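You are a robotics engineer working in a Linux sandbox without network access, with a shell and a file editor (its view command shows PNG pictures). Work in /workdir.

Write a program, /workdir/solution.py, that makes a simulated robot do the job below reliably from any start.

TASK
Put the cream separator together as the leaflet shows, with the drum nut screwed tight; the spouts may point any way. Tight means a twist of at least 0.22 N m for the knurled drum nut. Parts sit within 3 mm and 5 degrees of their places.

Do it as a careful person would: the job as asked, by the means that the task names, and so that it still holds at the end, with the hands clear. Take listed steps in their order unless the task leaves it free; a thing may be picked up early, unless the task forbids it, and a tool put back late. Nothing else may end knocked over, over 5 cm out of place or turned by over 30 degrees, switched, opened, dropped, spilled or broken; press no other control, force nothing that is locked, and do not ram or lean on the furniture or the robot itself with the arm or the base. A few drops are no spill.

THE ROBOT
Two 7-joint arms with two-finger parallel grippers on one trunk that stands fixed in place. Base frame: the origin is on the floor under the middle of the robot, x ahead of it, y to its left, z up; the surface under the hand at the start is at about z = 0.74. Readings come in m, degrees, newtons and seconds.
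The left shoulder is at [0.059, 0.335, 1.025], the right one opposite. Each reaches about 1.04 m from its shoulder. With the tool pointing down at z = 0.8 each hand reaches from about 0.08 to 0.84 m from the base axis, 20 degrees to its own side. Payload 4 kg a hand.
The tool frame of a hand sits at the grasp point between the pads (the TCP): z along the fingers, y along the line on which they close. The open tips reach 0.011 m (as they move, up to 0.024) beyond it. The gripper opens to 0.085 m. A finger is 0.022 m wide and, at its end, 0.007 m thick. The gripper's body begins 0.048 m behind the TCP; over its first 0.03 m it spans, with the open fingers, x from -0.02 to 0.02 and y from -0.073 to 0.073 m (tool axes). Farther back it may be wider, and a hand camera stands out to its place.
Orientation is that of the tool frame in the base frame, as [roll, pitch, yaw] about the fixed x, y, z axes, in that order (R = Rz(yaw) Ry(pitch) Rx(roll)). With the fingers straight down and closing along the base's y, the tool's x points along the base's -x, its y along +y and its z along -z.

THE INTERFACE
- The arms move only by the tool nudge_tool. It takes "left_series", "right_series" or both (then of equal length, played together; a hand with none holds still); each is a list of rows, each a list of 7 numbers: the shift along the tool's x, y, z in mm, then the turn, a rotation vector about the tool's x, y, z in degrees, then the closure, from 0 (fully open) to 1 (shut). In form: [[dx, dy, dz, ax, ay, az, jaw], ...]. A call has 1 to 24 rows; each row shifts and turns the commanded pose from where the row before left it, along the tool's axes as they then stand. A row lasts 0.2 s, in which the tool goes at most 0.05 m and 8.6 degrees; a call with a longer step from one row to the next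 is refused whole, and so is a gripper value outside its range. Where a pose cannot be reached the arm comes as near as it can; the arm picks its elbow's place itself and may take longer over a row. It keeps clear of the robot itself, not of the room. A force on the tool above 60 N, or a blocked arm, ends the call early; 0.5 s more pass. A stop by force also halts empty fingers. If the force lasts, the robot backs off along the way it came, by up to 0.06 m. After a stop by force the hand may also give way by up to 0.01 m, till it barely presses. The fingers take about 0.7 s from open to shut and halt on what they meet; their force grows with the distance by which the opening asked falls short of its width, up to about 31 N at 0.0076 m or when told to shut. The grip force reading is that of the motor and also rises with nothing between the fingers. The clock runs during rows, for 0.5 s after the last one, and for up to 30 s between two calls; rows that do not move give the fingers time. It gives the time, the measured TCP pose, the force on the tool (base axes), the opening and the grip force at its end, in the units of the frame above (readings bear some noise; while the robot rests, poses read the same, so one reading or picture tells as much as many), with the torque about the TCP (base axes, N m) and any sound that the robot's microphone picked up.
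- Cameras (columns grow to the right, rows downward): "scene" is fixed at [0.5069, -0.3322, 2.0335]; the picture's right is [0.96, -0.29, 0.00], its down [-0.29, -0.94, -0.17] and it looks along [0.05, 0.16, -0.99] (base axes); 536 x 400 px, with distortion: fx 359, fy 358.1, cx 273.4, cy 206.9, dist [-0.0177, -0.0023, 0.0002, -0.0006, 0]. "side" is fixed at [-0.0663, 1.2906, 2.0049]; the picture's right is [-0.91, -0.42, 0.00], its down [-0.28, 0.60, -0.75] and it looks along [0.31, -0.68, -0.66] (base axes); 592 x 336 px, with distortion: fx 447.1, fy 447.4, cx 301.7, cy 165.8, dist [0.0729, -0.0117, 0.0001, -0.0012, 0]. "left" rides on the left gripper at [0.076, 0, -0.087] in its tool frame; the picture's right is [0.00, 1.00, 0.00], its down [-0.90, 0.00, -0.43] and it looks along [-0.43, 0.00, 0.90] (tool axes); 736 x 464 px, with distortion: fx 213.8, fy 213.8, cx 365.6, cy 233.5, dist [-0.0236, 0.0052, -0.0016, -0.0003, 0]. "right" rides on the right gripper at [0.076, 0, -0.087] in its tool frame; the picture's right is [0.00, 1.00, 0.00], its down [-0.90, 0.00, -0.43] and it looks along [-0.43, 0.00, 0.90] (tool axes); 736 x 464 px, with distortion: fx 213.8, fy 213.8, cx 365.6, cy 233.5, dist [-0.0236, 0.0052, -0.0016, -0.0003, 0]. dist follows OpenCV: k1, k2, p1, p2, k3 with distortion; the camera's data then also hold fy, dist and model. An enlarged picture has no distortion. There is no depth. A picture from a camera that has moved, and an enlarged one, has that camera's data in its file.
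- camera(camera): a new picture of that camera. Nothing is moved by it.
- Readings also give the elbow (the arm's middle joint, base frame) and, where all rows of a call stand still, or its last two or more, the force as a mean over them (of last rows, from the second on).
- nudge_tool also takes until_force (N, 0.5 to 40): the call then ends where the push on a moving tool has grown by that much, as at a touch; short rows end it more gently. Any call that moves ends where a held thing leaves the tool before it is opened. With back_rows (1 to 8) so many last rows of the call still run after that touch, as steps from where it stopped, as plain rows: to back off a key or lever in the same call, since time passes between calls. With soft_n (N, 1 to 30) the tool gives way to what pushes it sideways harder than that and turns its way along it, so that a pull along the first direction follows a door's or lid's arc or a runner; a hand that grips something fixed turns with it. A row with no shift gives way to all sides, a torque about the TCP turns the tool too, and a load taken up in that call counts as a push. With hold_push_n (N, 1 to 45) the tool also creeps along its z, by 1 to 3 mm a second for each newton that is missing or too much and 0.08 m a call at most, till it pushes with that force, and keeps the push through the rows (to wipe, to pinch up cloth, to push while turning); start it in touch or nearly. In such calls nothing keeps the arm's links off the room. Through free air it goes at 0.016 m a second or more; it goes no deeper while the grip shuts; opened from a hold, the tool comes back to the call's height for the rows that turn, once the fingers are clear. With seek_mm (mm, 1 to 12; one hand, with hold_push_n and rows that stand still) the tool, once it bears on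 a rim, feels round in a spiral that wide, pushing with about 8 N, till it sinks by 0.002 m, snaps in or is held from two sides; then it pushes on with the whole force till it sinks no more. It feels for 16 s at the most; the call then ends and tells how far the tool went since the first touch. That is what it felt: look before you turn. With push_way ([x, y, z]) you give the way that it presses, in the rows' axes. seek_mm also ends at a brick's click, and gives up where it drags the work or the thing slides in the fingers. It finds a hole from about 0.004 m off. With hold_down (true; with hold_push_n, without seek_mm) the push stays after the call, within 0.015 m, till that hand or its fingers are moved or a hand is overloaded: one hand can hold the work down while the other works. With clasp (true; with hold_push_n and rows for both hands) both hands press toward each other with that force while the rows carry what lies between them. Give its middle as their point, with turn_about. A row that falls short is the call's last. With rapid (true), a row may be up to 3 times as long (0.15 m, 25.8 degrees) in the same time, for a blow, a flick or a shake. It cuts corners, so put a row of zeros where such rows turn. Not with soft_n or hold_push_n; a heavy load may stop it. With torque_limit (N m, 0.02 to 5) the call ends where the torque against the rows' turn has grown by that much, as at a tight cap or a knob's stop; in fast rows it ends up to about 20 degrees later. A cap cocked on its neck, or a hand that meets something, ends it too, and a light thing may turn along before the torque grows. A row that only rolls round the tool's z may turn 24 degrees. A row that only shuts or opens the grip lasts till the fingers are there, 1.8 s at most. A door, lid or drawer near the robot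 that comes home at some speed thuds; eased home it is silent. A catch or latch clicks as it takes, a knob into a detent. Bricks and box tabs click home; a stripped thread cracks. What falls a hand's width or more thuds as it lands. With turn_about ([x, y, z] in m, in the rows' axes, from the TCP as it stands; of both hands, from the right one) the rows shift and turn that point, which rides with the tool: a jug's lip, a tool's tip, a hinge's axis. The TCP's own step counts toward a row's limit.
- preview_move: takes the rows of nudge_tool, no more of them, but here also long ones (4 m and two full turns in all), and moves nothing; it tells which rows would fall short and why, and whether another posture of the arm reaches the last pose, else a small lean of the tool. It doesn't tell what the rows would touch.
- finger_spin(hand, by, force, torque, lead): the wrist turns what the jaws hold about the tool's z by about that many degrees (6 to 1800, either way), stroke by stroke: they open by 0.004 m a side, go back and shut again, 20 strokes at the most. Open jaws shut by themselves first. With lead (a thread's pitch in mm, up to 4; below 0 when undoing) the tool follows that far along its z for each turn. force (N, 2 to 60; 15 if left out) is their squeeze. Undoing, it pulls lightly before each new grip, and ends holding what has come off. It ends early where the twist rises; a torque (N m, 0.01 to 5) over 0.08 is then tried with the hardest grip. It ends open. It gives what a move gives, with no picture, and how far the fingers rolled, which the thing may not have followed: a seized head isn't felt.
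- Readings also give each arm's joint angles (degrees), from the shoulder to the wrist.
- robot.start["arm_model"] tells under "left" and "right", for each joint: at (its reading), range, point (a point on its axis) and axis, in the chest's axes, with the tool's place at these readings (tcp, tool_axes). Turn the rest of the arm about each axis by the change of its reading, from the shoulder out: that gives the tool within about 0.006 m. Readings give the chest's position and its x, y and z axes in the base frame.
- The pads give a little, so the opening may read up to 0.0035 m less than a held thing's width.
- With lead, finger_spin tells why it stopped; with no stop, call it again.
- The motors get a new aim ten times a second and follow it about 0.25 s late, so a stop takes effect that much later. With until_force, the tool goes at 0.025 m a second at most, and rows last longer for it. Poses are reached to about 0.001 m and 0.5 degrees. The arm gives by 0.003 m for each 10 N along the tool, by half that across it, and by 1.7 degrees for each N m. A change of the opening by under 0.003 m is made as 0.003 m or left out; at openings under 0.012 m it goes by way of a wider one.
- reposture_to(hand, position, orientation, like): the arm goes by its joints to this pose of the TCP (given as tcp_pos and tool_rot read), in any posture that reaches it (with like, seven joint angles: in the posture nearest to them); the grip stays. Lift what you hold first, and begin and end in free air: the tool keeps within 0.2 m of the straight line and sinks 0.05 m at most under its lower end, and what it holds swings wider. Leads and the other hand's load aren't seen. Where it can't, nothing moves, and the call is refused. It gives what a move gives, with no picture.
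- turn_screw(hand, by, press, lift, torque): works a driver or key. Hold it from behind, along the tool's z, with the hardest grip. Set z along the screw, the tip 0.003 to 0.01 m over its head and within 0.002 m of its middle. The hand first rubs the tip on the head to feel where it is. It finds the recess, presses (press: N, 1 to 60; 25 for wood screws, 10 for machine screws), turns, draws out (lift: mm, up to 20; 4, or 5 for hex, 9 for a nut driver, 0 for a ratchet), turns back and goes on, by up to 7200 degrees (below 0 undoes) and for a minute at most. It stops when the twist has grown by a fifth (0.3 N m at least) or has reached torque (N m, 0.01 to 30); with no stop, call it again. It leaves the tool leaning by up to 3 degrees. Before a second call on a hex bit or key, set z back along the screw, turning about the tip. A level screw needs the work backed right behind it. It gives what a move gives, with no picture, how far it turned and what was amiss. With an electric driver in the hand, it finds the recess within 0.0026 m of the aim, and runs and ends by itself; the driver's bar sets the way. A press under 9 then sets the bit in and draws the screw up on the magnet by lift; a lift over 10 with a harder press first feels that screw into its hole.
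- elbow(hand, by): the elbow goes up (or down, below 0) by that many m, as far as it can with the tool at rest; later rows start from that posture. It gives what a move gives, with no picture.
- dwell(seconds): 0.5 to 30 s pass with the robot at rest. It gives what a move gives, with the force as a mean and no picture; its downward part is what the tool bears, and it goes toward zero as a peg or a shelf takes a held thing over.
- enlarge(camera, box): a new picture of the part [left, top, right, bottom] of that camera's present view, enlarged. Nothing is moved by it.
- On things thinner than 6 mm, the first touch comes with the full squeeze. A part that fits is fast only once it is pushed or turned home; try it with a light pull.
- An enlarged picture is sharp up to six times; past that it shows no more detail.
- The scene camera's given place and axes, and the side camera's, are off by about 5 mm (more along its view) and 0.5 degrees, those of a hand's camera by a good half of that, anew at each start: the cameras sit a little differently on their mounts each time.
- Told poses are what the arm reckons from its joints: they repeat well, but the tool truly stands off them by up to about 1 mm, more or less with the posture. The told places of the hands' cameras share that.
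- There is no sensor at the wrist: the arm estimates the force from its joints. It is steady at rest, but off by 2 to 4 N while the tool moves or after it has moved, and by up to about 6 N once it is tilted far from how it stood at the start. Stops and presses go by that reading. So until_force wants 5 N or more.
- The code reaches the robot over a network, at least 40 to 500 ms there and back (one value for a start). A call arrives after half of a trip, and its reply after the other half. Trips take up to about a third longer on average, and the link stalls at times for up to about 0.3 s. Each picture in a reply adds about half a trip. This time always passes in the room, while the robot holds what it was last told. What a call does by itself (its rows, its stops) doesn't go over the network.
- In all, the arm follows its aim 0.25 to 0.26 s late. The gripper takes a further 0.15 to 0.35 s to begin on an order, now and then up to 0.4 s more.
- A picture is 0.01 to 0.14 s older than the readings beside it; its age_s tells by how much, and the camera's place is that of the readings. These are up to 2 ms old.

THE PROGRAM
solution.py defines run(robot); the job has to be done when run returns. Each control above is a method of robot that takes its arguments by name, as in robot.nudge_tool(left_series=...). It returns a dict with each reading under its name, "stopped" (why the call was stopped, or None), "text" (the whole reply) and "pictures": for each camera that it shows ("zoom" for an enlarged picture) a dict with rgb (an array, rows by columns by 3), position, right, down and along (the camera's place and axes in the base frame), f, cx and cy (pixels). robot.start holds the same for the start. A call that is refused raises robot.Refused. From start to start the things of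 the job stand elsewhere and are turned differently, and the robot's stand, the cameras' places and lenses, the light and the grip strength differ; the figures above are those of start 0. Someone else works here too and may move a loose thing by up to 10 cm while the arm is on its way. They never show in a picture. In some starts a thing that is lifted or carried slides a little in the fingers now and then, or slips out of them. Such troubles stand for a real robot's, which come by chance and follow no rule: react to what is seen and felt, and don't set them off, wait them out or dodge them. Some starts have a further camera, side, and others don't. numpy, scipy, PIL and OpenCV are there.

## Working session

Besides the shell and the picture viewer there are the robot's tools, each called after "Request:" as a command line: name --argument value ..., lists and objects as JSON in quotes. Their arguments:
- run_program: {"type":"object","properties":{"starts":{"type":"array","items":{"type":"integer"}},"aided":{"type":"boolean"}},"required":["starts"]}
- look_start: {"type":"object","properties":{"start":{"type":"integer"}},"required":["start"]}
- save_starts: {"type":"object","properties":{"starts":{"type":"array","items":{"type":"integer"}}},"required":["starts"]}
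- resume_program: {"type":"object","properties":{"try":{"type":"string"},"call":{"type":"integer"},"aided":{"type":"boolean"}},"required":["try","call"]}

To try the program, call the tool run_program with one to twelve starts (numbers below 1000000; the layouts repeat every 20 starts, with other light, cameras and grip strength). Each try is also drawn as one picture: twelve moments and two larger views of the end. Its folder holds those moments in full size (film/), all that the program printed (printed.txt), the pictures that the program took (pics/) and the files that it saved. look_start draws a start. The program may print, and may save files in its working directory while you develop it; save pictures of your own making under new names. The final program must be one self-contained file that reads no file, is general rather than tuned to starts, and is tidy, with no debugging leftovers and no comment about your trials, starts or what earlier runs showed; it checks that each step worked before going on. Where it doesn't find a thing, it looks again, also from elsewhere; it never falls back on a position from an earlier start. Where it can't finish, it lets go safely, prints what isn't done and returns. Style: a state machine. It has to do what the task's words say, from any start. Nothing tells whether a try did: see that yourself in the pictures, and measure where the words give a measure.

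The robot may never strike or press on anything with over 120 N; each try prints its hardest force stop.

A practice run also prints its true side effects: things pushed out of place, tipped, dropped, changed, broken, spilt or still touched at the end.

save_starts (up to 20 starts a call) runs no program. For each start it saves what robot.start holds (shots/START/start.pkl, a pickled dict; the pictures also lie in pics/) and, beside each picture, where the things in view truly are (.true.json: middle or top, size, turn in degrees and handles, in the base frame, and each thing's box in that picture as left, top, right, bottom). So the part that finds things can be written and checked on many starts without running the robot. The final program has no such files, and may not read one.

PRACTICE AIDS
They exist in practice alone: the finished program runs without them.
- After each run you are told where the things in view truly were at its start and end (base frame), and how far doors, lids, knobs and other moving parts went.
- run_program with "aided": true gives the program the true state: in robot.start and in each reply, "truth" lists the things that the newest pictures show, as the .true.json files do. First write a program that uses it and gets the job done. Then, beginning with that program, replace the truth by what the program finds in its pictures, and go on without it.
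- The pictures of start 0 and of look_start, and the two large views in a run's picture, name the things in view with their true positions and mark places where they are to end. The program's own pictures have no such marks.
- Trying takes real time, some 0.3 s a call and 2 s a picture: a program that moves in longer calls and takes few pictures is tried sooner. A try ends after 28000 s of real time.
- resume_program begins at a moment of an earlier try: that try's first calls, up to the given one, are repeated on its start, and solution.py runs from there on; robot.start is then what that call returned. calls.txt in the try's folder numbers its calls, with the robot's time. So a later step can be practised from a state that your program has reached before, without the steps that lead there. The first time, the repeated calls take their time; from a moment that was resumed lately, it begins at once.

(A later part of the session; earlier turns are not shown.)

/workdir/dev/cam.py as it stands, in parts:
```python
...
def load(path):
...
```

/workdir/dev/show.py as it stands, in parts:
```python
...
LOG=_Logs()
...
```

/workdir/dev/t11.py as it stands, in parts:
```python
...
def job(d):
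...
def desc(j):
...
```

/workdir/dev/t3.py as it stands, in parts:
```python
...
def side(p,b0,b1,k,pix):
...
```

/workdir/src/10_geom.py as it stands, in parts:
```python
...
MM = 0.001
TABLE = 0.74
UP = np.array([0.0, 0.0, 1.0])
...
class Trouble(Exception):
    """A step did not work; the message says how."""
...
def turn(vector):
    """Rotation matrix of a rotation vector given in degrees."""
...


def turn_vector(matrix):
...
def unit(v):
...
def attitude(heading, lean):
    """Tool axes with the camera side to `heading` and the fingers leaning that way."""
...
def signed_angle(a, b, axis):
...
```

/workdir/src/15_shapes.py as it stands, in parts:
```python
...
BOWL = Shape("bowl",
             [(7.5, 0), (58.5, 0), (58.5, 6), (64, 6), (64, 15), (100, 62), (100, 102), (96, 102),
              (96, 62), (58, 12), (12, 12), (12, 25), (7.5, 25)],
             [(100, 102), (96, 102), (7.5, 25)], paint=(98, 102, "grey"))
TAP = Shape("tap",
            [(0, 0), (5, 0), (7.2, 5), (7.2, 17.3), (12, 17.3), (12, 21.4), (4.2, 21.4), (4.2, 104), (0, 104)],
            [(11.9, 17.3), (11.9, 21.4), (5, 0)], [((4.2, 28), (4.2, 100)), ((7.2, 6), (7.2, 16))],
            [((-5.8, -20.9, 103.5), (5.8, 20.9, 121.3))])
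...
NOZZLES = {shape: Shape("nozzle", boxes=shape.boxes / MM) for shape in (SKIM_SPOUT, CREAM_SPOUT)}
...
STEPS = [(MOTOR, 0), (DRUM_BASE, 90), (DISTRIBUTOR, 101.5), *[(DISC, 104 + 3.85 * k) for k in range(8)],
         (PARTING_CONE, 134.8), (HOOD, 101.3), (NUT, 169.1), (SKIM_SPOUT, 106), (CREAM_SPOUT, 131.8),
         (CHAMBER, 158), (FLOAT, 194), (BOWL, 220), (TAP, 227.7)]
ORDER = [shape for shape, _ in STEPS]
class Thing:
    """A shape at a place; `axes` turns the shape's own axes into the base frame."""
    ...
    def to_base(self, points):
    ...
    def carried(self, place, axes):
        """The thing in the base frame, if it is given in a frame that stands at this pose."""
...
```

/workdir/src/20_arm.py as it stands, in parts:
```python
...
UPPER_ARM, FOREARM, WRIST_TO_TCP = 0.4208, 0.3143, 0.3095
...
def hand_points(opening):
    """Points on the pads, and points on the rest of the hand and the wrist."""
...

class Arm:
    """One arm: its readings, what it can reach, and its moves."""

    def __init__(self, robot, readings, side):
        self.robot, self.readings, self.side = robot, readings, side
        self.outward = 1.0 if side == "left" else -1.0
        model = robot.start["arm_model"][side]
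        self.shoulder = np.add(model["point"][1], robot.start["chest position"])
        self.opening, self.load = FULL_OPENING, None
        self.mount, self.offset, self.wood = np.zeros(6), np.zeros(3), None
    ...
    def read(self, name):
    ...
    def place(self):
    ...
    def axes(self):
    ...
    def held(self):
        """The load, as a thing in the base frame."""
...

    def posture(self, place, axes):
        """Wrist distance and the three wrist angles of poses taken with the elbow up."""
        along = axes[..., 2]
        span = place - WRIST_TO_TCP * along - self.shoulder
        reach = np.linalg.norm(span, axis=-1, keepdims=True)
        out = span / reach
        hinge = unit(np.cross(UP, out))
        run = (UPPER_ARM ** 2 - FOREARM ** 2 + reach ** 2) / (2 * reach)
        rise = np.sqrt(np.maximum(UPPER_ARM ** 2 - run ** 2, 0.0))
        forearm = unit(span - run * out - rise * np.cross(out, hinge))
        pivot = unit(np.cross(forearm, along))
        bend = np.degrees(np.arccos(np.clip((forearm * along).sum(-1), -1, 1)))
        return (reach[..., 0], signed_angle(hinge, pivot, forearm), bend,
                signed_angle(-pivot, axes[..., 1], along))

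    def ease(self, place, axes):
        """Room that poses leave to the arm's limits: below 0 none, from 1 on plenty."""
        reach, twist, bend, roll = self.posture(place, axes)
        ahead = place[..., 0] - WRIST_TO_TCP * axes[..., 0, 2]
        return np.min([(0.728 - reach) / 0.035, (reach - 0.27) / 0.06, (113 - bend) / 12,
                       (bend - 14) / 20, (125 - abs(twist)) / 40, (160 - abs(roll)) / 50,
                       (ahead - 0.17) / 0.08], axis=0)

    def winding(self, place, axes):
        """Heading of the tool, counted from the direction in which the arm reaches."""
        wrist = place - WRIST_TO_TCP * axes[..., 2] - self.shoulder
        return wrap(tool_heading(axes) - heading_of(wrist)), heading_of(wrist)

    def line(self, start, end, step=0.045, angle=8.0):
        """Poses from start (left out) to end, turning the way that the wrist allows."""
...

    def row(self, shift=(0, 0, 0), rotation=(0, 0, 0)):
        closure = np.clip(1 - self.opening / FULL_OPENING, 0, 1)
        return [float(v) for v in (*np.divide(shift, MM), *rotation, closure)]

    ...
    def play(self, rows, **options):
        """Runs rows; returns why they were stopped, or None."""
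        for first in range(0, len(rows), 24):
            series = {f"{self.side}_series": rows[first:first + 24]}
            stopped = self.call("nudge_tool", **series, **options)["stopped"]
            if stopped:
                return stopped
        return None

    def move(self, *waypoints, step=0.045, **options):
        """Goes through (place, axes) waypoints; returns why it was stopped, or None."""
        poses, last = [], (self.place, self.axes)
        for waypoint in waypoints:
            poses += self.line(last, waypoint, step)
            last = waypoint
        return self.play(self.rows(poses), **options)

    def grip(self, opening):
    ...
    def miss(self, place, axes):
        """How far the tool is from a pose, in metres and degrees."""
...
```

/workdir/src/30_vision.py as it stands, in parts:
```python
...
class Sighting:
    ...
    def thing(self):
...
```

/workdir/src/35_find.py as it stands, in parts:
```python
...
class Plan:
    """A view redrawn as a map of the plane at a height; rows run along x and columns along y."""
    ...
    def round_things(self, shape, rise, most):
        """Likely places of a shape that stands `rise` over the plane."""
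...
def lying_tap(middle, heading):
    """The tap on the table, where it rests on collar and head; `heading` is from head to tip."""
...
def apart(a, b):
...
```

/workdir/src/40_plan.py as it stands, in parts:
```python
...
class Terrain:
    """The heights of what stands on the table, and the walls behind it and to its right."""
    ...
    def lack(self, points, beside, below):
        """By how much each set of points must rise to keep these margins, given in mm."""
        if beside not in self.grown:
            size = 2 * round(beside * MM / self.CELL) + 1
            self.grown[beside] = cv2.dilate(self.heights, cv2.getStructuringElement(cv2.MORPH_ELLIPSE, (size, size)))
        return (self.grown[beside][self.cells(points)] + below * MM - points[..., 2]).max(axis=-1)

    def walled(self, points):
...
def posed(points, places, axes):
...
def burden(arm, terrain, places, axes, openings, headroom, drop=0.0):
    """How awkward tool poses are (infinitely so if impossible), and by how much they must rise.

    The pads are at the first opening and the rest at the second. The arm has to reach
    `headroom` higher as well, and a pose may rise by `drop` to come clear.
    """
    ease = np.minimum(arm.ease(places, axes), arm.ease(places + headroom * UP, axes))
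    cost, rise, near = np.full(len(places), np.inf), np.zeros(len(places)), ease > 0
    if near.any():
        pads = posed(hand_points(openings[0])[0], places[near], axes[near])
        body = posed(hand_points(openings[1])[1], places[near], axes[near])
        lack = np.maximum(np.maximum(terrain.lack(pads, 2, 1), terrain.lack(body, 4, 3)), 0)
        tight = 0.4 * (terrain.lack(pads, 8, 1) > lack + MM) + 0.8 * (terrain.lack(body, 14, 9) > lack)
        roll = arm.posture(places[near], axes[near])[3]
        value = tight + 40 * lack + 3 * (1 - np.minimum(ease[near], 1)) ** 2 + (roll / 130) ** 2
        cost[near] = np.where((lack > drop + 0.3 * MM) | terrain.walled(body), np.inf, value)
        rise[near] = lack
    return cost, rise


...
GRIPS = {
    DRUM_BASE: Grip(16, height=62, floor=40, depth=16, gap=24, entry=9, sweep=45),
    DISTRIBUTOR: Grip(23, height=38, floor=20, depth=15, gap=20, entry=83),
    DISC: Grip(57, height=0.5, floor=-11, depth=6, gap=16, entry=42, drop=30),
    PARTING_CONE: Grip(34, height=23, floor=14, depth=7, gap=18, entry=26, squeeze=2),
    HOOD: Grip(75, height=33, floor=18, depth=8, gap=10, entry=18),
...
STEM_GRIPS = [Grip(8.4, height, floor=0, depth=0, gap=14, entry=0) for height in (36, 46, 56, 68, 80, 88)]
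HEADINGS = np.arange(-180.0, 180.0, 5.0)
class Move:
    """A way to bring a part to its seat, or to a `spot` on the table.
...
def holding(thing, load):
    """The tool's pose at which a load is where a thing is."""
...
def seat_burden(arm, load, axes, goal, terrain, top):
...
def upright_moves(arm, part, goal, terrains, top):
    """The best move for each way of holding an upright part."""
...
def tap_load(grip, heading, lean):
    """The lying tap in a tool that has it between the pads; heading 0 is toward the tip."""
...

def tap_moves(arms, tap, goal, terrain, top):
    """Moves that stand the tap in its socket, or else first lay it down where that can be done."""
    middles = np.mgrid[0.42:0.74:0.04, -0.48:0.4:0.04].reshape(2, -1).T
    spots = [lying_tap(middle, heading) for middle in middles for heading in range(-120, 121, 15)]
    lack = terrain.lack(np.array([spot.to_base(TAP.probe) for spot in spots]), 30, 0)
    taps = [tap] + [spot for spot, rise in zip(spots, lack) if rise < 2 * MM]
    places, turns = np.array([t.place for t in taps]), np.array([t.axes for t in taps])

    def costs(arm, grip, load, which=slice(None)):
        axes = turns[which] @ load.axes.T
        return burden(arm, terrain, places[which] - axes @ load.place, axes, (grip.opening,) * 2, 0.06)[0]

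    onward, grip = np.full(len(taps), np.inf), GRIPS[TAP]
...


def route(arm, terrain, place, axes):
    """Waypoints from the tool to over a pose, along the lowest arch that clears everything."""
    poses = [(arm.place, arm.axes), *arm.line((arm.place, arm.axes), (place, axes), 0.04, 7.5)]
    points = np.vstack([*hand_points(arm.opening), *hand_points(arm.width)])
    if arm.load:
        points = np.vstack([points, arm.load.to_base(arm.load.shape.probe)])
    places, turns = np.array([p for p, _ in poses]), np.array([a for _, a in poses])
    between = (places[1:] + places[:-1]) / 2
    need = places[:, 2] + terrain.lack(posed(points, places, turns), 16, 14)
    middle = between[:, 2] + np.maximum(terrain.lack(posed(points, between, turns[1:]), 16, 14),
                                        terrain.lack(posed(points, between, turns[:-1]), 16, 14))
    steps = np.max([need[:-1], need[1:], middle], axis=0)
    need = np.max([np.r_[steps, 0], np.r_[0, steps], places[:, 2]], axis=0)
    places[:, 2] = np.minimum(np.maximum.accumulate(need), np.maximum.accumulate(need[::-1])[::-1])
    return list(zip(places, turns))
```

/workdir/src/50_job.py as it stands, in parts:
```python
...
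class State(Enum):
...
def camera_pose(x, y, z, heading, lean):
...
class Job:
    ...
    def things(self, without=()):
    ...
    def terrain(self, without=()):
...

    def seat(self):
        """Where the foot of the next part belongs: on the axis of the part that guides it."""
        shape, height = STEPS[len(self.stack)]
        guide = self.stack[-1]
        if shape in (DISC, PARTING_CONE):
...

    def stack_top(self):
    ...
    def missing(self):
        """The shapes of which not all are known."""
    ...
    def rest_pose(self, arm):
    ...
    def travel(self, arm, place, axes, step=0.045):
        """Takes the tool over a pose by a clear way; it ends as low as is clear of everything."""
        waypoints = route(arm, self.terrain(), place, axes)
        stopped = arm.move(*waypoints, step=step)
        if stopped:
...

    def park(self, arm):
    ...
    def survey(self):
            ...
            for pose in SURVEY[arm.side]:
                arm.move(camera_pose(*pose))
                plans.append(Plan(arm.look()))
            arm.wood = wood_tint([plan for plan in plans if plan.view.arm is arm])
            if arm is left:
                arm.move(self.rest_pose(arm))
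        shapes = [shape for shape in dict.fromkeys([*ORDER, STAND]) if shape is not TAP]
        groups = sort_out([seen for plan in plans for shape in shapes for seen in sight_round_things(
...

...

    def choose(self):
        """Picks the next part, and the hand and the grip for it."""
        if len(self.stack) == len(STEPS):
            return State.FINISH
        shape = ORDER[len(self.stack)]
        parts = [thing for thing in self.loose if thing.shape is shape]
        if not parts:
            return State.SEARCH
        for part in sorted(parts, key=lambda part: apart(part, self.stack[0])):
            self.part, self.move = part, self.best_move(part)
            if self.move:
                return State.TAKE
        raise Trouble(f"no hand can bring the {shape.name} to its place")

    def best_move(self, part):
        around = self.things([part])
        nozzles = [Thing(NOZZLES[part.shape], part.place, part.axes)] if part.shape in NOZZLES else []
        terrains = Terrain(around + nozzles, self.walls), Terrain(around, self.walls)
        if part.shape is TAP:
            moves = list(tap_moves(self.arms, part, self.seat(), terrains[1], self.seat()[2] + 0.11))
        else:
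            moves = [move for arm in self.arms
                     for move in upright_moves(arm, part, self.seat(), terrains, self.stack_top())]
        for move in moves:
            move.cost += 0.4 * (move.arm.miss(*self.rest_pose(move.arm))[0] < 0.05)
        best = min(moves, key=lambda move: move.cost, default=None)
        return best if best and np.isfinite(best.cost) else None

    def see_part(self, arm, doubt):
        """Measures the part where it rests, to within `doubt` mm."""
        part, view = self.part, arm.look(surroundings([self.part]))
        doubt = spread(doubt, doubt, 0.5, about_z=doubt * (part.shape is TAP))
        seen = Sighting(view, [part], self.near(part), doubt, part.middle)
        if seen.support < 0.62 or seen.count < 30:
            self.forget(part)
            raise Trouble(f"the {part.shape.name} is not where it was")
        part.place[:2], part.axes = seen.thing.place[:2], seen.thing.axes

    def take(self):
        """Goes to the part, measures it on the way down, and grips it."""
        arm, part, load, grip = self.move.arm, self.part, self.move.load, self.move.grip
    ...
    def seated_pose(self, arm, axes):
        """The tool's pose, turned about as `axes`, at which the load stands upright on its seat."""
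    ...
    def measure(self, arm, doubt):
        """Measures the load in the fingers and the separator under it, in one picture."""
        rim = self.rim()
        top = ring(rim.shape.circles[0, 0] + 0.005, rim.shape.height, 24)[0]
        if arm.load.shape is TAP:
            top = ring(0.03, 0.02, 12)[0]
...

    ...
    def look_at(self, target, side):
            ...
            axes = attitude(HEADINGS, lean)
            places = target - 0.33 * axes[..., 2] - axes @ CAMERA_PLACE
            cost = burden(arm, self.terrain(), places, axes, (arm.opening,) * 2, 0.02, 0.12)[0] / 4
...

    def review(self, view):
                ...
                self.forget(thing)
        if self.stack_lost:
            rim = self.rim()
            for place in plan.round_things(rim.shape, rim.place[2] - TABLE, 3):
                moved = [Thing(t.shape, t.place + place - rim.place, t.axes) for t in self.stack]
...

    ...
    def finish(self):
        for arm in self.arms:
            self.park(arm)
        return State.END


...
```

```bash
cd /workdir && cut -c1-210 runs/021_start10/out.txt | sed 's/f=\[/f[/; s/nudge_tool //; s/stopped in row/STOP/; s/(.*hand): the force on.*//'
```

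```text
 769.1 #367 == CHOOSE 18 
 769.1 #367 == TAKE 18 bowl at [ 927.86 -570.55  740.  ] right cost 1.09 lean 40 take 5 put 5
 773.0 #368     . r n=14  p=[ 914.9 -472.1  882.3] f[-1.4  0.5 -0.7] tq=[ 0.   -0.1  -0.07] w=24.9 j=[-17  64 -11  44  -7  35  25]  
 773.0 #369    see bowl 1 sup 0.85 n 127 [0.65 0.54 1.1  0.   0.   0.  ]
 776.4 #370     . r n=5 {'until_force': 8.0} p=[ 916.1 -473.2  835.3] f[-1.1  0.   0.2] tq=[ 0.01 -0.05  0.08] w=24.9 j=[-17  67 -11  45  -7  31  26]  
 776.4 #371    see bowl 1 sup 0.84 n 90 [ 0.06 -0.1   0.5   0.    0.    0.  ]
 779.1 #372     . r n=1  p=[ 916.2 -473.1  835.7] f[-1.4 -0.1  1.3] tq=[-0.42 -0.17  0.03] w=4.8 j=[-17  67 -10  45  -6  30  26]  
 779.1 #372 == CARRY 18 
 780.6 #373     . r n=4  p=[ 916.3 -471.8  845.1] f[-1.4  1.1 -2.9] tq=[-0.03 -0.03 -0.13] w=4.5 j=[-17  67 -11  44  -7  32  26]  
 787.0 #374     . r n=24  p=[ 652.8 -229.6 1074.4] f[-1.   0.1 -3.9] tq=[ 0.23 -0.1   0.  ] w=4.8 j=[20 16 10 97  3 28 -8]  
 788.1 #375     . r n=2  p=[ 628.4 -207.5 1074.8] f[ 0.5 -0.7 -3.1] tq=[0.39 0.21 0.11] w=4.8 j=[ 27  13  13 100  10  28 -17]  
 788.1 #376    see bowl 1 sup 0.82 n 102 [ 0.5  -2.54 -0.54  2.78  0.03  4.05]
 788.1 #376    see float 18 sup 0.91 n 42 [-0.68  0.48 -0.09  0.    0.    0.  ]
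 791.0 #377     . r n=7  p=[ 618.9 -111.1 1079.8] f[-1.3  0.3 -3.4] tq=[ 0.28 -0.07  0.14] w=4.8 j=[ 44  18  17  93  23  37 -37]  
 791.0 #377 == FIT 18 
 791.0 #378    see bowl 1 sup 0.91 n 112 [ 0.09 -0.04 -0.12  0.02  0.01  0.07]
 791.0 #378    see float 18 sup 0.00 n 0 [0. 0. 0. 0. 0. 0.]
 793.1 #379     . r n=3 {'until_force': 8.0} p=[ 617.4 -110.6 1065.6] f[ 0.1  0.  -2.6] tq=[0.41 0.1  0.17] w=4.8 j=[ 45  19  18  94  25  35 -39]  
 793.1 #380    see bowl 1 sup 0.89 n 110 [ 0.01 -0.02 -0.01  0.01  0.02  0.03]
 793.1 #380    see float 18 sup 0.00 n 0 [0. 0. 0. 0. 0. 0.]
 796.2 #381     . r n=9 {'until_force': 8.0} p=[ 618.7 -109.2 1055.1] f[-1.5  1.   4.9] tq=[ 0.09 -0.1   0.04] w=4.8 j=[ 45  20  18  96  26  34 -40]  
 798.0 #382     . r n=1  p=[ 618.6 -109.2 1055.2] f[ 0.1  0.  -0.7] tq=[-0.04 -0.13  0.1 ] w=14.8 j=[ 45  20  18  95  26  34 -40]  
 798.0 #382 == CHECK 18 
 799.1 #383     . r n=2  p=[ 618.6 -110.9 1084.6] f[-0.5  0.1 -1.1] tq=[-0.01 -0.01  0.  ] w=14.8 j=[ 44  18  17  92  23  38 -37]  
 799.1 #384    see float 18 sup 0.00 n 0 [0. 0. 0. 0. 0. 0.]
 799.1 #384    see bowl 1 sup 0.83 n 120 [0.62 1.21 1.15 0.25 0.11 0.  ]
 799.1 #384 check bowl: [0.62 1.21 1.15] tilt 0.1 support 0.83
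 799.1 #384 == CHOOSE 19 
 799.1 #384 == TAKE 19 tap at [774.41  41.84 752.92] left cost 4.27 lean -0 take 0 put 15 spot [598.35 375.63 752.92]
 803.9 #385     . r n=14  p=[ 331.1 -500.  1130.8] f[ 0.8  1.8 -0.2] tq=[-0.21  0.35  0.02] w=14.8 j=[10  0 43 91  0 89  2]  
 810.0 #386     . l n=18  p=[685.9  42.3 819.8] f[ 1.3 -0.7 -1. ] tq=[ 0.19  0.29 -0.07] w=22.7 j=[ 26  66   5  37  -5  78 -23]  
 810.0 #387    see tap 1 sup 0.78 n 110 [ 0.48 -0.98 -0.49  0.    0.    0.08]
 813.9 #388     . l n=6 {'until_force': 8.0} p=[687.   40.3 765.7] f[ 2.2 -1.2 -0.5] tq=[0.18 0.48 0.25] w=22.7 j=[ 26  69   5  39  -5  72 -23]  
 813.9 #389    see tap 1 sup 0.75 n 94 [-0.19  0.12 -0.3   0.    0.   -0.19]
 816.8 #390     . l n=1  p=[687.7  39.3 766.2] f[ 1.  -1.2  2.1] tq=[0.15 0.36 0.13] w=8.7 j=[ 26  69   5  39  -5  72 -23]  
 816.8 #390 == CARRY 19 
 818.4 #391     . l n=4  p=[687.   39.3 777.2] f[ 0.4 -3.2 -1.6] tq=[ 0.41  0.17 -0.11] w=8.7 j=[ 26  68   5  39  -5  73 -23]  
 823.2 #392     . l n=20  p=[516.2 352.6 788.1] f[ 2.8 -2.7 -0.8] tq=[0.28 0.34 0.15] w=8.7 j=[  2  40   7 104  -8  38  -5]  
 823.2 #392 == LAY 19 
 825.9 #393     . l n=9 {'until_force': 8.0} p=[514.2 352.4 766.1] f[2.5 0.3 1.7] tq=[-0.05  0.45 -0.03] w=8.7 j=[  1  42   6 105  -8  34  -5]  
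 827.6 #394     . l n=1  p=[514.2 352.4 766.1] f[2.1 0.  0.9] tq=[ 0.    0.32 -0.08] w=22.4 j=[  1  42   6 105  -8  34  -5]  
 828.8 #395     . l n=2  p=[514.1 352.4 800.9] f[ 0.4 -0.7 -0.8] tq=[ 0.09 -0.18 -0.1 ] w=22.4 j=[  2  38   7 104  -7  38  -6]  
 828.8 #395 == CHOOSE 19 
 828.8 #395 == TAKE 19 tap at [598.35 375.63 752.92] right cost 1.30 lean 45 take 15 put 125
 833.5 #396     . l n=12  p=[ 331.9  499.3 1129.8] f[ 1.7 -1.5 -0.5] tq=[0.16 0.38 0.07] w=22.4 j=[-13   1  19  91   0  89   3]  
 840.5 #397     . r n=24  p=[476.1 308.8 820.3] f[-0.5  0.2 -0.8] tq=[-0.09 -0.12  0.07] w=60.8 j=[ 74  61   8  64  47  41 -91]  
 841.6 #398     . r n=1  p=[482.7 344.3 797.4] f[-0.7  0.7 -0.7] tq=[-0.03 -0.09 -0.02] w=60.8 j=[ 74  68   8  55  47  42 -90]  
 841.6 #399    see tap 1 sup 0.94 n 135 [0.92 0.56 0.04 0.   0.   0.25]
 844.4 #400     . r n=4 {'until_force': 8.0} p=[483.4 344.4 765.5] f[-0.2 -0.1 -0.5] tq=[-0.03  0.03  0.14] w=60.8 j=[ 74  70   9  56  50  39 -93]  
 844.4 #401    see tap 1 sup 0.78 n 113 [ 0.11  0.13  0.15  0.    0.   -0.19]
 846.7 #402     . r n=1  p=[483.4 344.6 766.2] f[-0.3  0.  -0.5] tq=[-0.05  0.03  0.13] w=44.0 j=[ 74  70   9  56  50  39 -93]  
 846.7 #402 == CARRY 19 
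 849.0 #403     . r n=4  p=[483.8 344.5 777.4] f[-0.2  0.3 -1.5] tq=[ 0.12 -0.04 -0.12] w=44.0 j=[ 74  69   8  56  49  39 -92]  
 854.7 #404     . r n=24  p=[569.   -2.1 978.8] f[-0.8  2.1 -0.4] tq=[-0.35 -0.02 -0.01] w=44.0 j=[ 30  58 -35  32  39 106  40]  
 857.9 #405     . r n=17  p=[ 579.3  -48.3 1074.1] f[ 0.   0.7 -0.7] tq=[-0.13 -0.03  0.02] w=44.0 j=[ 42  56  26  18   1 118  71]  
 859.8 #406     . r n=6  p=[ 616.6 -187.2 1125.1] f[-2.1  4.1  6.4] tq=[-0.06  0.12  0.02] w=44.0 j=[56 34 34 67 30 77 92]  
 859.8 #406 == FIT 19 
 859.8 #407    see tap 1 sup 0.85 n 115 [-1.24 -0.34 -0.01  0.23 13.49  0.75]
 859.8 #407    see bowl 19 sup 0.03 n 5 [10.04  8.33  0.59  0.    0.    0.  ]
 859.8 #407 == RECOVER 19 
 859.8 #407 TROUBLE the separator is not where it was
 859.8 #408    see tap 1 sup 0.93 n 125 [ 0.27 -0.01 -2.78  0.28 -0.29  0.17]
 862.4 #409     . r n=4  p=[ 617.2 -189.7 1150.8] f[-1.6  0.5 -2. ] tq=[-0.17 -0.14 -0.06] w=44.0 j=[55 34 34 62 29 82 96]  
 862.4 #409 == SEARCH 19 
 865.2 #410     . r n=24  p=[ 523.1 -289.8 1189.7] f[-0.5  0.7 -1.7] tq=[-0.25  0.1  -0.11] w=44.0 j=[ 39  38  51  41   4 118  82]  
 866.3 #411     . elbow r n=0 {'by': 0.2} p=[ 523.3 -289.8 1189.8] f[-0.2  0.9 -1.6] tq=[-0.27  0.11 -0.11] w=44.0 j=[ 39  38  50  41   4 118  82]  
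 867.3 #412     . r n=14  p=[ 514.8 -299.  1188.2] f[ 1.3  1.5 -0.8] tq=[-0.23  0.28 -0.22] w=44.0 j=[ 38  37  49  43   4 117  78]  
 867.3 #412 == RECOVER 19 
 867.3 #412 TROUBLE the right arm fell short
 867.3 #413    see tap 1 sup 0.86 n 114 [ 0.1   0.03 -0.07  0.21  0.04  0.06]
 868.7 #414     . r n=4  p=[ 514.9 -298.9 1191.4] f[-0.7  0.7 -1.1] tq=[-0.15  0.   -0.04] w=44.0 j=[ 38  36  49  43   4 118  78]  
 868.7 #414 == SEARCH 19 
 872.7 #415     . r n=15  p=[ 330.2 -500.7 1129.7] f[ 0.5  0.8 -0.3] tq=[-0.04  0.29 -0.02] w=44.0 j=[42 -3 72 92  3 89  0]  
 878.0 #416     . l n=19  p=[ 446.8 -172.2 1181.9] f[ 1.8 -1.5 -3.1] tq=[ 0.15 -0.15  0.2 ] w=22.4 j=[ 53  34 -26  44  41  89 -59]  
 882.2 #418     . l n=10  p=[ 564.2  -29.7 1183.2] f[ 0.7 -1.1 -0.5] tq=[ 0.1  -0.07  0.14] w=22.4 j=[  2  35 -55  52  16  77  26]  
 884.6 #419     . elbow l n=0 {'by': 0.2} p=[ 563.9  -28.8 1182.4] f[ 3.2 -0.9 -0.8] tq=[-0.05  0.26 -0.05] w=22.4 j=[ 18  28 -14  54 -13  77  41]  
 888.1 #421     . l n=10  p=[ 444.3 -172.7 1183.8] f[ 2.7 -0.7 -1.5] tq=[0.08 0.06 0.09] w=22.4 j=[ 71  32  16  45  14  83 -48]  
 891.2 #423     . l n=8  p=[ 415.7 -245.3  956.3] f[ 1.1 -1.4  0.1] tq=[0.15 0.22 0.14] w=22.4 j=[ 69  53  15  41   2  82 -71]  
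 891.2 #424 Traceback (most recent call last):
  File "solution.py", line 1669, in run
    try: j.run(state)
         ~~~~~^^^^^^^
  File "solution.py", line 1103, in run
    state = getattr(self, state.name.lower())()
  File "solution.py", line 1640, in g
    t = time.process_time(); out = f(self)
                                   ~^^^^^^
  File "solution.py", line 1543, in search
    self.review(view)
    ~~~~~~~~~~~^^^^^^
  File "solution.py", line 1516, in review
    for place in plan.round_things(rim.shape, rim.place[2] - TABLE, 3):
                 ~~~~~~~~~~~~~~~~~^^^^^^^^^^^^^^^^^^^^^^^^^^^^^^^^^^^^
  File "solution.py", line 667, in round_things
    row, column = np.indices((2 * int(cells + 3) + 1,) * 2) - int(cells + 3)
                  ~~~~~~~~~~^^^^^^^^^^^^^^^^^^^^^^^^^^^^^^^
    res = empty((N,) + dimensions, dtype=dtype)
ValueError: negative dimensions are not allowed
```

View /workdir/runs/021_start10/film.png

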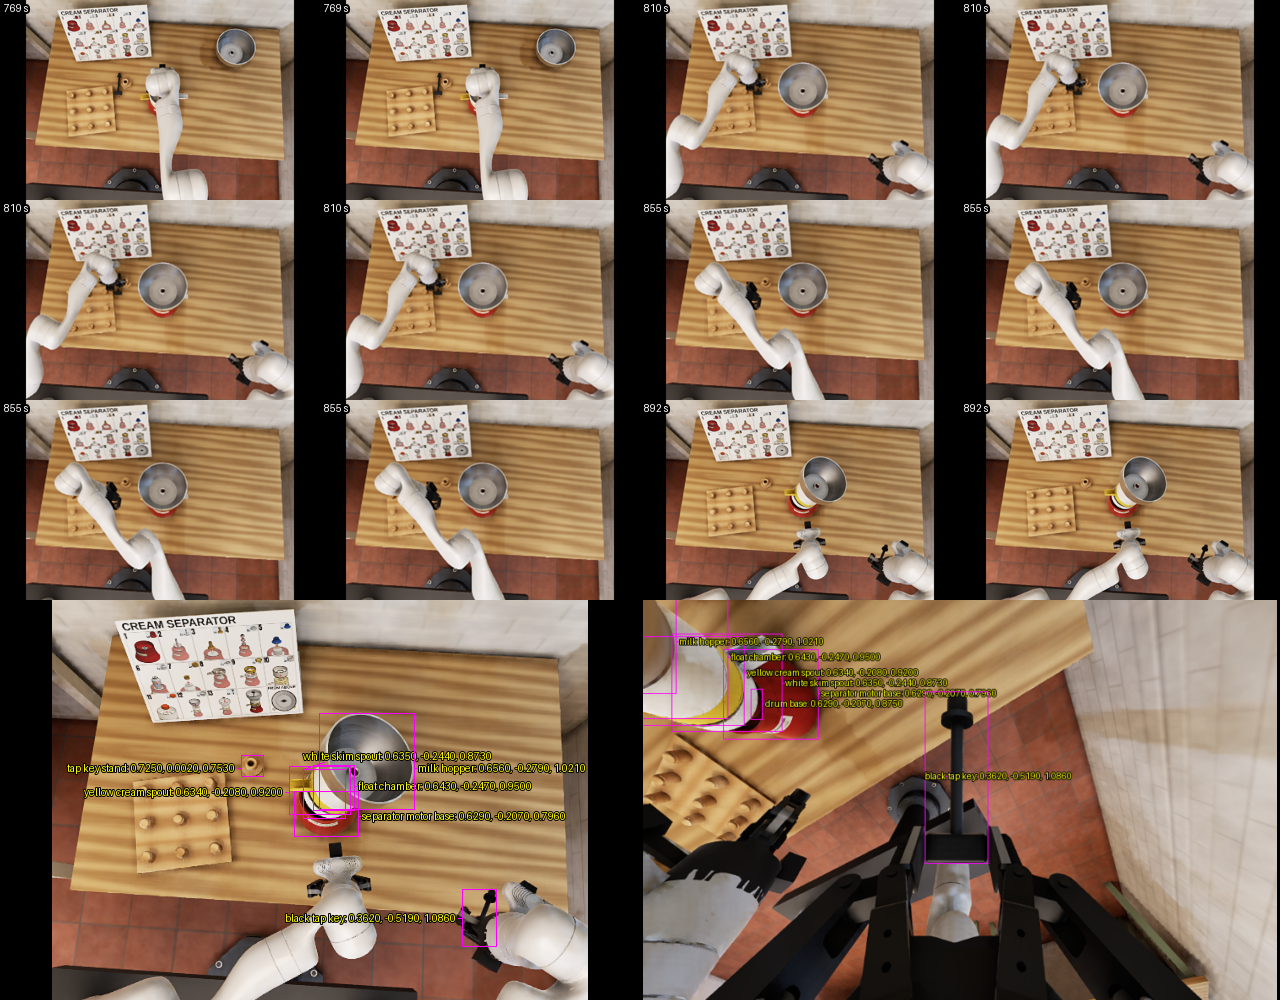

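```bash
cd /workdir && python3 - <<'E'
def edit(p):
    global s,path
    path=p; s=open(p).read()
def sub(a,b,new):
    global s
    i=s.index(a); j=s.index(b,i) if b else len(s); s=s[:i]+new+s[j:]
def rep(a,b):
    global s
    assert a in s,a
    s=s.replace(a,b)
def save(): open(path,'w').write(s)
edit('src/20_arm.py')
sub('    def posture(self','    def ease(self','''    def limbs(self, wrist):
        """The elbow's axis and the forearm's direction for places of the wrist, with the elbow up."""
        reach = np.linalg.norm(wrist - self.shoulder, axis=-1, keepdims=True)
        out = (wrist - self.shoulder) / reach
        hinge = unit(np.cross(UP, out))
        run = (UPPER_ARM ** 2 - FOREARM ** 2 + reach ** 2) / (2 * reach)
        rise = np.sqrt(np.maximum(UPPER_ARM ** 2 - run ** 2, 0.0))
        return hinge, unit((reach - run) * out - rise * np.cross(out, hinge))

    def posture(self, place, axes):
        """The wrist's place and its three angles at poses of the tool."""
        along = axes[..., 2]
        wrist = place - WRIST_TO_TCP * along
        hinge, forearm = self.limbs(wrist)
        pivot = unit(np.cross(forearm, along))
        bend = np.degrees(np.arccos(np.clip((forearm * along).sum(-1), -1, 1)))
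        return wrist, signed_angle(hinge, pivot, forearm), bend, signed_angle(-pivot, axes[..., 1], along)

    def poses(self, wrists, angles):
        """The tool's poses at places and angles of the wrist."""
        def turned(vectors, about, by):
            return (turn(about * by[:, None]) @ vectors[..., None])[..., 0]

        hinge, forearm = self.limbs(wrists)
        pivot = turned(hinge, forearm, angles[:, 0])
        along = turned(forearm, pivot, angles[:, 1])
        across = turned(-pivot, along, angles[:, 2])
        return wrists + WRIST_TO_TCP * along, np.stack([np.cross(across, along), across, along], axis=-1)

    def forearm(self, place, axes):
        """Points on the middle line of the forearm."""
        wrist = place - WRIST_TO_TCP * axes[..., 2]
        return wrist[..., None, :] - np.linspace(0, FOREARM, 8)[:, None] * self.limbs(wrist)[1][..., None, :]

''')
sub('        reach, twist, bend, roll = self.posture(place, axes)\n        ahead','        return np.min','''        wrist, twist, bend, roll = self.posture(place, axes)
        reach = np.linalg.norm(wrist - self.shoulder, axis=-1)
''')
rep('(ahead - 0.17)','(wrist[..., 0] - 0.17)')
sub('    def winding(self','    def row(self','')
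rep('''class Arm:
''','''def line(start, end, step=0.045, angle=8.0):
    """Evenly spaced poses from start (left out) to end."""
    (p0, a0), (p1, a1) = start, end
    rotation = turn_vector(a0.T @ a1)
    count = int(np.ceil(max(np.linalg.norm(p1 - p0) / step, np.linalg.norm(rotation) / angle, 1e-6)))
    share = np.arange(1, count + 1)[:, None] / count
    return list(zip(p0 + share * (p1 - p0), a0 @ turn(share * rotation)))


class Arm:
''')
rep('self.line(','line(')
rep('''        reach, twist, bend, roll = self.posture(place, axes)
        span = place - WRIST_TO_TCP * axes[:, 2] - self.shoulder
''','''        wrist, twist, bend, roll = self.posture(place, axes)
        span = wrist - self.shoulder
        reach = np.linalg.norm(span)
''')
save()
edit('src/40_plan.py')
rep('''            self.grown[beside] = cv2.dilate(self.heights, cv2.getStructuringElement(cv2.MORPH_ELLIPSE, (size, size)))
''','''            form = cv2.MORPH_ELLIPSE if size < 20 else cv2.MORPH_RECT
            self.grown[beside] = cv2.dilate(self.heights, cv2.getStructuringElement(form, (size, size)))
''')
rep('''        lack = np.maximum(np.maximum(terrain.lack(pads, 2, 1), terrain.lack(body, 4, 3)), 0)
''','''        forearm = terrain.lack(arm.forearm(places[near], axes[near]), 45, 60)
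        lack = np.max([terrain.lack(pads, 2, 1), terrain.lack(body, 4, 3), forearm], axis=0).clip(0)
''')
sub('def route(',None,'''def route(arm, terrain, place, axes):
    """Waypoints from the tool to over a pose, along the lowest arch that clears everything.

    The wrist's angles change evenly on the way, so that it meets none of their limits.
    """
    points = np.vstack([*hand_points(arm.opening), *hand_points(arm.width)])
    if arm.load:
        points = np.vstack([points, arm.load.to_base(arm.load.shape.probe)])

    def need(places, turns):
        return places[:, 2] + np.maximum(terrain.lack(posed(points, places, turns), 16, 14),
                                         terrain.lack(arm.forearm(places, turns), 45, 70))

    ends, end_axes = np.array([arm.place, place]), np.array([arm.axes, axes])
    wrists, *angles = arm.posture(ends, end_axes)
    count = int(max(np.linalg.norm(wrists[1] - wrists[0]), np.linalg.norm(ends[1] - ends[0])) / 0.04
                + abs(np.diff(angles)).max() / 12) + 2
    wrists = np.linspace(*wrists, count)
    out = (wrists - arm.shoulder) * [1, 1, 0]
    radii = np.linalg.norm(out, axis=1, keepdims=True)
    wrists += unit(out) * np.maximum(min(radii[0, 0], radii[-1, 0], 0.3) - radii, 0)
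    for _ in range(3):
        angles = np.transpose(arm.posture(wrists[[0, -1]] + WRIST_TO_TCP * end_axes[..., 2], end_axes)[1:])
        places, turns = arm.poses(wrists, np.linspace(*angles, count))
        needs, between = need(places, turns), (places[1:] + places[:-1]) / 2
        steps = np.max([needs[:-1], needs[1:], need(between, turns[1:]), need(between, turns[:-1])], axis=0)
        needs = np.max([np.r_[steps, 0], np.r_[0, steps], places[:, 2]], axis=0)
        needs = np.minimum(np.maximum.accumulate(needs), np.maximum.accumulate(needs[::-1])[::-1])
        wrists[:, 2] += needs - places[:, 2]
        places[:, 2] = needs
    return places, turns

''')
save()
edit('src/50_job.py')
rep('arm.line(','line(')
rep('''        waypoints = route(arm, self.terrain(), place, axes)
''','''        waypoints = list(zip(*route(arm, self.terrain(), place, axes)))
''')
rep('''                arm.move(camera_pose(*pose))
''','''                self.travel(arm, *camera_pose(*pose))
''')
rep('''                arm.move(self.rest_pose(arm))
''','''                self.park(arm)
''')
rep('''            for place in plan.round_things(rim.shape, rim.place[2] - TABLE, 3):''','''            for place in Plan(view, rim.place[2]).round_things(rim.shape, 0.0, 3):''')
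rep('''        if self.stack_lost:
            rim = self.rim()
''','''        rim = self.rim()
        if self.stack_lost and plan.eye[2] > self.stack_top() + 0.06:
''')
rep("places = target - 0.33 * axes[..., 2]","places = target - np.clip(1.2 - target[2], 0.2, 0.33) * axes[..., 2]")
save()
E
cat > dev/t17.py <<'E'
"""offline walk through all routes of a layout"""
exec(open('/workdir/dev/t11.py').read())
def setpose(j,a,p,ax): j.readings[a.side+'_tcp_pos']=p; j.readings[a.side+'_tool_rot']=Rotation.from_matrix(ax).as_euler('xyz',degrees=True)
def go(j,a,p,ax,tag,out):
    P,T=route(a,j.terrain(),p,ax); e=a.ease(P,T); 
    tilt=max(a.load.carried(q,t).tilt for q,t in zip(P,T)) if a.load and a.load.shape is not TAP else 0
    wall=j.terrain().walled(posed(hand_points(a.opening)[1],P,T)).any()
    rows=sum(len(line(u,v)) for u,v in zip([(a.place,a.axes),*zip(P,T)],zip(P,T))); ROWS.append(rows)
    assert np.linalg.norm((P[-1]-p)[:2])<1e-6 and np.allclose(T[-1],ax,atol=1e-6),(P[-1],p)
    if e.min()<0.0 or tilt>25 or wall: out.append('%s %s e%.2f@%d/%d t%d%s'%(tag,a.side[0],e.min(),e.argmin(),len(e),tilt,' WALL'*int(wall)))
    setpose(j,a,p,ax)
for run in sys.argv[1:]:
    d=[s for n,s in LOG[run]['snaps'] if n=='CHOOSE'][0]; j=job(d); out=[]; ROWS=[]
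    while len(j.stack)<len(STEPS):
        shape=ORDER[len(j.stack)]; n=shape.name.split()[-1][:4]
        if not [t for t in j.loose if t.shape is shape]: j.stack.append(Thing(shape,j.seat())); continue
        try: j.choose()
        except Trouble: out.append('INFEASIBLE '+n); break
        m=j.move; a=m.arm
        for o in j.arms:
            if o is not a and o.miss(*j.rest_pose(o))[0]>0.05: go(j,o,*j.rest_pose(o),'park',out)
        a.opening=m.grip.opening; p,ax=holding(j.part,m.load); go(j,a,p+0.03*UP,ax,'to '+n,out)
        j.loose.remove(j.part); a.load=m.load; a.opening=m.grip.closed; j.readings[a.side+'_grip_width']=m.grip.width; setpose(j,a,p+0.012*UP,ax)
        p,ax=holding(m.spot,a.load) if m.spot else j.seated_pose(a,m.put); go(j,a,p,ax,'with '+n,out)
        if m.spot: j.loose.append(m.spot)
        else: j.stack.append(Thing(shape,j.seat(),a.held.axes))
        a.load=None; a.opening=m.grip.loose; setpose(j,a,p+0.035*UP,ax)
    for o in j.arms: go(j,o,*j.rest_pose(o),'park',out)
    print(run[5:],'rows %.0f'%np.mean(ROWS),' | '.join(out),flush=True)
E
(python3 dev/t17.py runs/019_* > dev/a.txt 2>&1 & python3 dev/t17.py runs/020_* runs/009_start10 > dev/b.txt 2>&1; wait); cat dev/a.txt dev/b.txt | cut -c1-600
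```

```text
019_start40 rows 18 
019_start41 rows 16 INFEASIBLE tap
019_start42 rows 17 
019_start43 rows 18 with tap l e-0.93@0/25 t0
019_start44 rows 17 
019_start45 rows 18 with tap r e-0.15@18/24 t0
019_start46 rows 20 
019_start47 rows 18 with tap r e-0.56@4/19 t0 | with tap r e-0.37@1/27 t0
019_start48 rows 19 with tap l e-0.50@9/23 t0
019_start49 rows 17 
020_start51 rows 17 to tap l e-1.19@27/28 t0 | with tap l e-1.50@0/25 t0
020_start52 rows 16 
020_start53 rows 16 INFEASIBLE tap
020_start54 rows 16 
020_start55 rows 22 
020_start56 rows 18 
020_start57 rows 17 
020_start58 rows 23 with tap r e-1.80@2/30 t0
020_start59 rows 18 with disc r e1.35@0/26 t26 | with tap l e-0.25@20/29 t0
009_start10 rows 17 
```

```bash
cd /workdir && cat > dev/ed.py <<'E'
s=path=None
def edit(p):
    global s,path
    if path: save()
    path='/workdir/'+p; s=open(path).read()
def sub(a,b,new):
    global s
    i=s.index(a); j=s.index(b,i) if b else len(s); s=s[:i]+new+s[j:]
def rep(a,b):
    global s
    assert a in s,a
    s=s.replace(a,b)
def save(): open(path,'w').write(s)
E
python3 - <<'E'
exec(open('/workdir/dev/ed.py').read())
edit('src/40_plan.py')
sub('def route(',None,'''def arch(arm, terrain, points, start, end, bulge):
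    """Tool poses from over one pose to over another, as low as keeps the hand's points clear.

    The wrist's angles change evenly on the way, so that it meets none of their limits.
    `bulge` takes the wrist aside (x, y) and bends it (twist, bend) in the middle of the way.
    """
    def need(places, turns):
        return places[:, 2] + np.maximum(terrain.lack(posed(points, places, turns), 14, 14),
                                         terrain.lack(arm.forearm(places, turns), 45, 65))

    ends, end_axes = np.array([start[0], end[0]]), np.array([start[1], end[1]])
    wrists, *angles = arm.posture(ends, end_axes)
    length = max(np.linalg.norm(wrists[1] - wrists[0]), np.linalg.norm(ends[1] - ends[0]))
    count = int((length + 2 * np.linalg.norm(bulge[:2])) / 0.04
                + (abs(np.diff(angles)).max() + 2 * np.linalg.norm(bulge[2:])) / 12) + 2
    hump = np.sin(np.linspace(0, np.pi, count))[:, None]
    wrists = np.linspace(*wrists, count) + hump * [*bulge[:2], 0]
    out = (wrists - arm.shoulder) * [1, 1, 0]
    radii = np.linalg.norm(out, axis=1, keepdims=True)
    wrists += unit(out) * np.maximum(min(radii[0, 0], radii[-1, 0], 0.3) - radii, 0)
    for _ in range(3):
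        angles = np.transpose(arm.posture(wrists[[0, -1]] + WRIST_TO_TCP * end_axes[..., 2], end_axes)[1:])
        places, turns = arm.poses(wrists, np.linspace(*angles, count) + hump * [*bulge[2:], 0])
        needs, between = need(places, turns), (places[1:] + places[:-1]) / 2
        steps = np.max([needs[:-1], needs[1:], need(between, turns[1:]), need(between, turns[:-1])], axis=0)
        needs = np.max([np.r_[steps, 0], np.r_[0, steps], places[:, 2]], axis=0)
        needs = np.minimum(np.maximum.accumulate(needs), np.maximum.accumulate(needs[::-1])[::-1])
        wrists[:, 2] += needs - places[:, 2]
        places[:, 2] = needs
    return places, turns


def route(arm, terrain, start, end, openings, load):
    """Waypoints of an arch that the arm can follow, or None if there is none."""
    points = np.vstack([part for opening in openings for part in hand_points(opening)])
    if load:
        points = np.vstack([points, load.to_base(load.shape.probe)])
    ends = min(arm.ease(*start), arm.ease(*end))
    random, best = np.random.default_rng(0), (-np.inf, np.zeros(4), None)
    for number in range(90):
        bulge = random.normal(size=4) * [0.1, 0.14, 25, 20] * min(number, 1)
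        bulge = bulge if number < 45 else best[1] + bulge / 3
        places, turns = arch(arm, terrain, points, start, end, bulge)
        ease = arm.ease(places, turns).min() - terrain.walled(posed(points, places[1:-1], turns[1:-1])).any()
        best = max(best, (ease, bulge, list(zip(places, turns))), key=lambda option: option[0])
        if ease > min(0.3, ends - 0.1):
            break
    return best[2] if best[0] > min(-0.05, ends - 0.1) else None

''')
sub('def tap_moves(','def arch(','''def tap_moves(arms, tap, goal, terrains):
    """Moves that stand the tap in its socket, or else first lay it down where that can be done.

    The first terrain is the present one, the second the one in which the bowl is on.
    """
    middles = np.mgrid[0.42:0.74:0.04, -0.48:0.4:0.04].reshape(2, -1).T
    spots = [lying_tap(middle, heading) for middle in middles for heading in range(-120, 121, 15)]
    lack = terrains[0].lack(np.array([spot.to_base(TAP.probe) for spot in spots]), 30, 0)
    taps = [tap] + [spot for spot, rise in zip(spots, lack) if rise < 2 * MM]
    places, turns = np.array([t.place for t in taps]), np.array([t.axes for t in taps])

    def costs(arm, terrain, grip, load, which=slice(None)):
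        axes = turns[which] @ load.axes.T
        return burden(arm, terrain, places[which] - axes @ load.place, axes, (grip.opening,) * 2, 0.06)[0]

    onward, grip = np.full(len(taps), np.inf), GRIPS[TAP]
    for arm, lean in product(arms, (45, 50, 55)):
        load, axes = tap_load(grip, 0, lean), attitude(HEADINGS, lean - 93)
        put = seat_burden(arm, load, axes, goal, terrains[1], goal[2] + 0.11)
        total = costs(arm, terrains[1], grip, load) + put.min()
        onward = np.minimum(onward, total)
        yield Move(total[0], arm, grip, load, axes[put.argmin()])
    onward += np.linalg.norm(places - tap.place, axis=1)
    good = 1 + np.argsort(onward[1:])[:300]
    for arm, grip, heading, lean in product(arms, STEM_GRIPS, (0, 180), range(-24, 49, 12)):
        load = tap_load(grip, heading, lean)
        take = costs(arm, terrains[0], grip, load, [0])[0]
        if len(good) and np.isfinite(take):
            total = take + costs(arm, terrains[0], grip, load, good) + onward[good] + abs(lean) / 50
            spot = taps[good[total.argmin()]]
            yield Move(total.min() + 1.5, arm, grip, load, holding(spot, load)[1], spot)


''')
edit('src/50_job.py')
rep('''        waypoints = list(zip(*route(arm, self.terrain(), place, axes)))
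''','''        waypoints = route(arm, self.terrain(), (arm.place, arm.axes), (place, axes),
                          (arm.opening, arm.width), arm.load)
        if waypoints is None:
            raise Trouble(f"the {arm.side} arm has no clear way")
''')
sub('    def seat(self)','        guide = self.stack[-1]','''    def seat(self, shape=None):
        """Where the foot of a part, or of the next, belongs: on the axis of the part that guides it."""
        shape, height = STEPS[ORDER.index(shape) if shape else len(self.stack)]
''')
sub('    def choose(self','    def see_part','''    def choose(self):
        """Picks the next part, and the hand and the grip for it."""
        if len(self.stack) == len(STEPS):
            return State.FINISH
        shape = ORDER[len(self.stack)]
        if shape is BOWL and TAP not in self.missing() and not self.troubles:
            # A tap that the seated bowl would put out of reach is moved beforehand.
            self.part = next(thing for thing in self.loose if thing.shape is TAP)
            self.move = self.best_move(self.part)
            if self.move and self.move.spot:
                return State.TAKE
        parts = [thing for thing in self.loose if thing.shape is shape]
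        if not parts:
            return State.SEARCH
        for part in sorted(parts, key=lambda part: apart(part, self.stack[0])):
            self.part, self.move = part, self.best_move(part)
            if self.move:
                return State.TAKE
        raise Trouble(f"no hand can bring the {shape.name} to its place")

    def best_move(self, part):
        """The least awkward move of a part for which the arm also finds its way."""
        around = self.things([part])
        now = then = Terrain(around, self.walls)
        if part.shape is TAP:
            then = Terrain([thing for thing in around if thing.shape is not BOWL]
                           + [Thing(BOWL, self.seat(BOWL))], self.walls)
            goal = self.seat(TAP)
            moves = list(tap_moves(self.arms, part, goal, (now, then)))
        else:
            if part.shape in NOZZLES:
                now = Terrain([*around, Thing(NOZZLES[part.shape], part.place, part.axes)], self.walls)
            goal = self.seat()
            moves = [move for arm in self.arms
                     for move in upright_moves(arm, part, goal, (now, then), self.stack_top())]
        for move in moves:
            move.cost += 0.4 * (move.arm.miss(*self.rest_pose(move.arm))[0] < 0.05)
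        for move in sorted(moves, key=lambda move: move.cost)[:8]:
            arm, load, (place, axes) = move.arm, move.load, holding(part, move.load)
            end = holding(move.spot, load) if move.spot else (goal - move.put @ load.place, move.put)
            if np.isfinite(move.cost) and route(arm, now if move.spot else then, (place + 0.012 * UP, axes),
                                                end, [move.grip.width], load):
                return move
        return None

''')
save()
E
python3 - <<'E'
exec(open('/workdir/dev/ed.py').read())
edit('dev/t17.py')
rep("    P,T=route(a,j.terrain(),p,ax); e","""    t0=time.time(); W=route(a,j.terrain(),(a.place,a.axes),(p,ax),(a.opening,a.width),a.load); t0=time.time()-t0
    if W is None: out.append('NO WAY '+tag); setpose(j,a,p,ax); return
    P,T=map(np.array,zip(*W)); e""")
rep("if e.min()<0.0 or tilt>25 or wall: out.append('%s %s e%.2f@%d/%d t%d%s'%(","if e.min()<0.0 or tilt>35 or wall or t0>1.2: out.append('%.0fs %s %s e%.2f@%d/%d t%d%s'%(t0,")
rep("        m=j.move; a=m.arm\n","        m=j.move; a=m.arm; n=j.part.shape.name.split()[-1][:4]\n        if n=='tap': out.append('%d '%len(j.stack)+desc(j))\n")
save()
E
(python3 dev/t17.py runs/019_* > dev/a.txt 2>&1 & python3 dev/t17.py runs/020_* runs/009_start10 > dev/b.txt 2>&1; wait); cat dev/a.txt dev/b.txt | cut -c1-600
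```

```text
019_start40 rows 18 19 tap:l2.1 L45 -54>90
019_start41 rows 17 18 tap:r4.0 L12 2>-90 lay(700,-151) | 19 tap:r1.4 L45 90>140
019_start42 rows 17 19 tap:r1.1 L50 68>-90
019_start43 rows 20 18 tap:l5.8 L36 -103>-30 lay(547,-404) | 19 tap:l2.3 L45 -30>170
019_start44 rows 16 18 tap:l3.4 L0 -105>15 lay(708,322) | 19 tap:r0.6 L45 15>-100
019_start45 rows 18 18 tap:l3.3 L0 -39>-75 lay(577,288) | 19 tap:r1.0 L45 105>115
019_start46 rows 20 18 tap:l4.6 L0 -95>-45 lay(546,-6) | 19 tap:r2.2 L45 -45>145
019_start47 rows 17 18 tap:r3.8 L-12 43>90 lay(700,-168) | 19 tap:l1.6 L45 -90>80
019_start48 rows 18 18 tap:r3.8 L0 1>-90 lay(700,-111) | 19 tap:r1.3 L45 90>-90
019_start49 rows 17 19 tap:r2.5 L45 89>-90
020_start51 rows 18 0s with floa l e0.96@0/19 t50 | 19 tap:l4.2 L45 -95>-165
020_start52 rows 17 18 tap:r3.6 L24 50>15 lay(548,322) | 19 tap:r0.9 L45 15>-100
020_start53 rows 18 18 tap:r3.1 L12 -47>-15 lay(708,-322) | 19 tap:l1.2 L45 -15>80 | 1s to tap l e0.40@47/49 t0
020_start54 rows 16 19 tap:l2.6 L45 -99>75
020_start55 rows 22 19 tap:r2.5 L45 -79>-130
020_start56 rows 17 18 tap:r3.4 L0 -31>75 lay(617,-208) | 19 tap:l1.7 L45 -105>80
020_start57 rows 17 19 tap:r3.6 L50 91>125
020_start58 rows 23 18 tap:r4.2 L0 46>-75 lay(657,-271) | 0s with bowl r e1.07@23/24 t36 | 19 tap:r2.2 L45 105>155
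020_start59 rows 18 19 tap:l2.4 L45 -80>-175
009_start10 rows 17 18 tap:l4.3 L0 0>15 lay(508,362) | 19 tap:r1.1 L45 15>125
```

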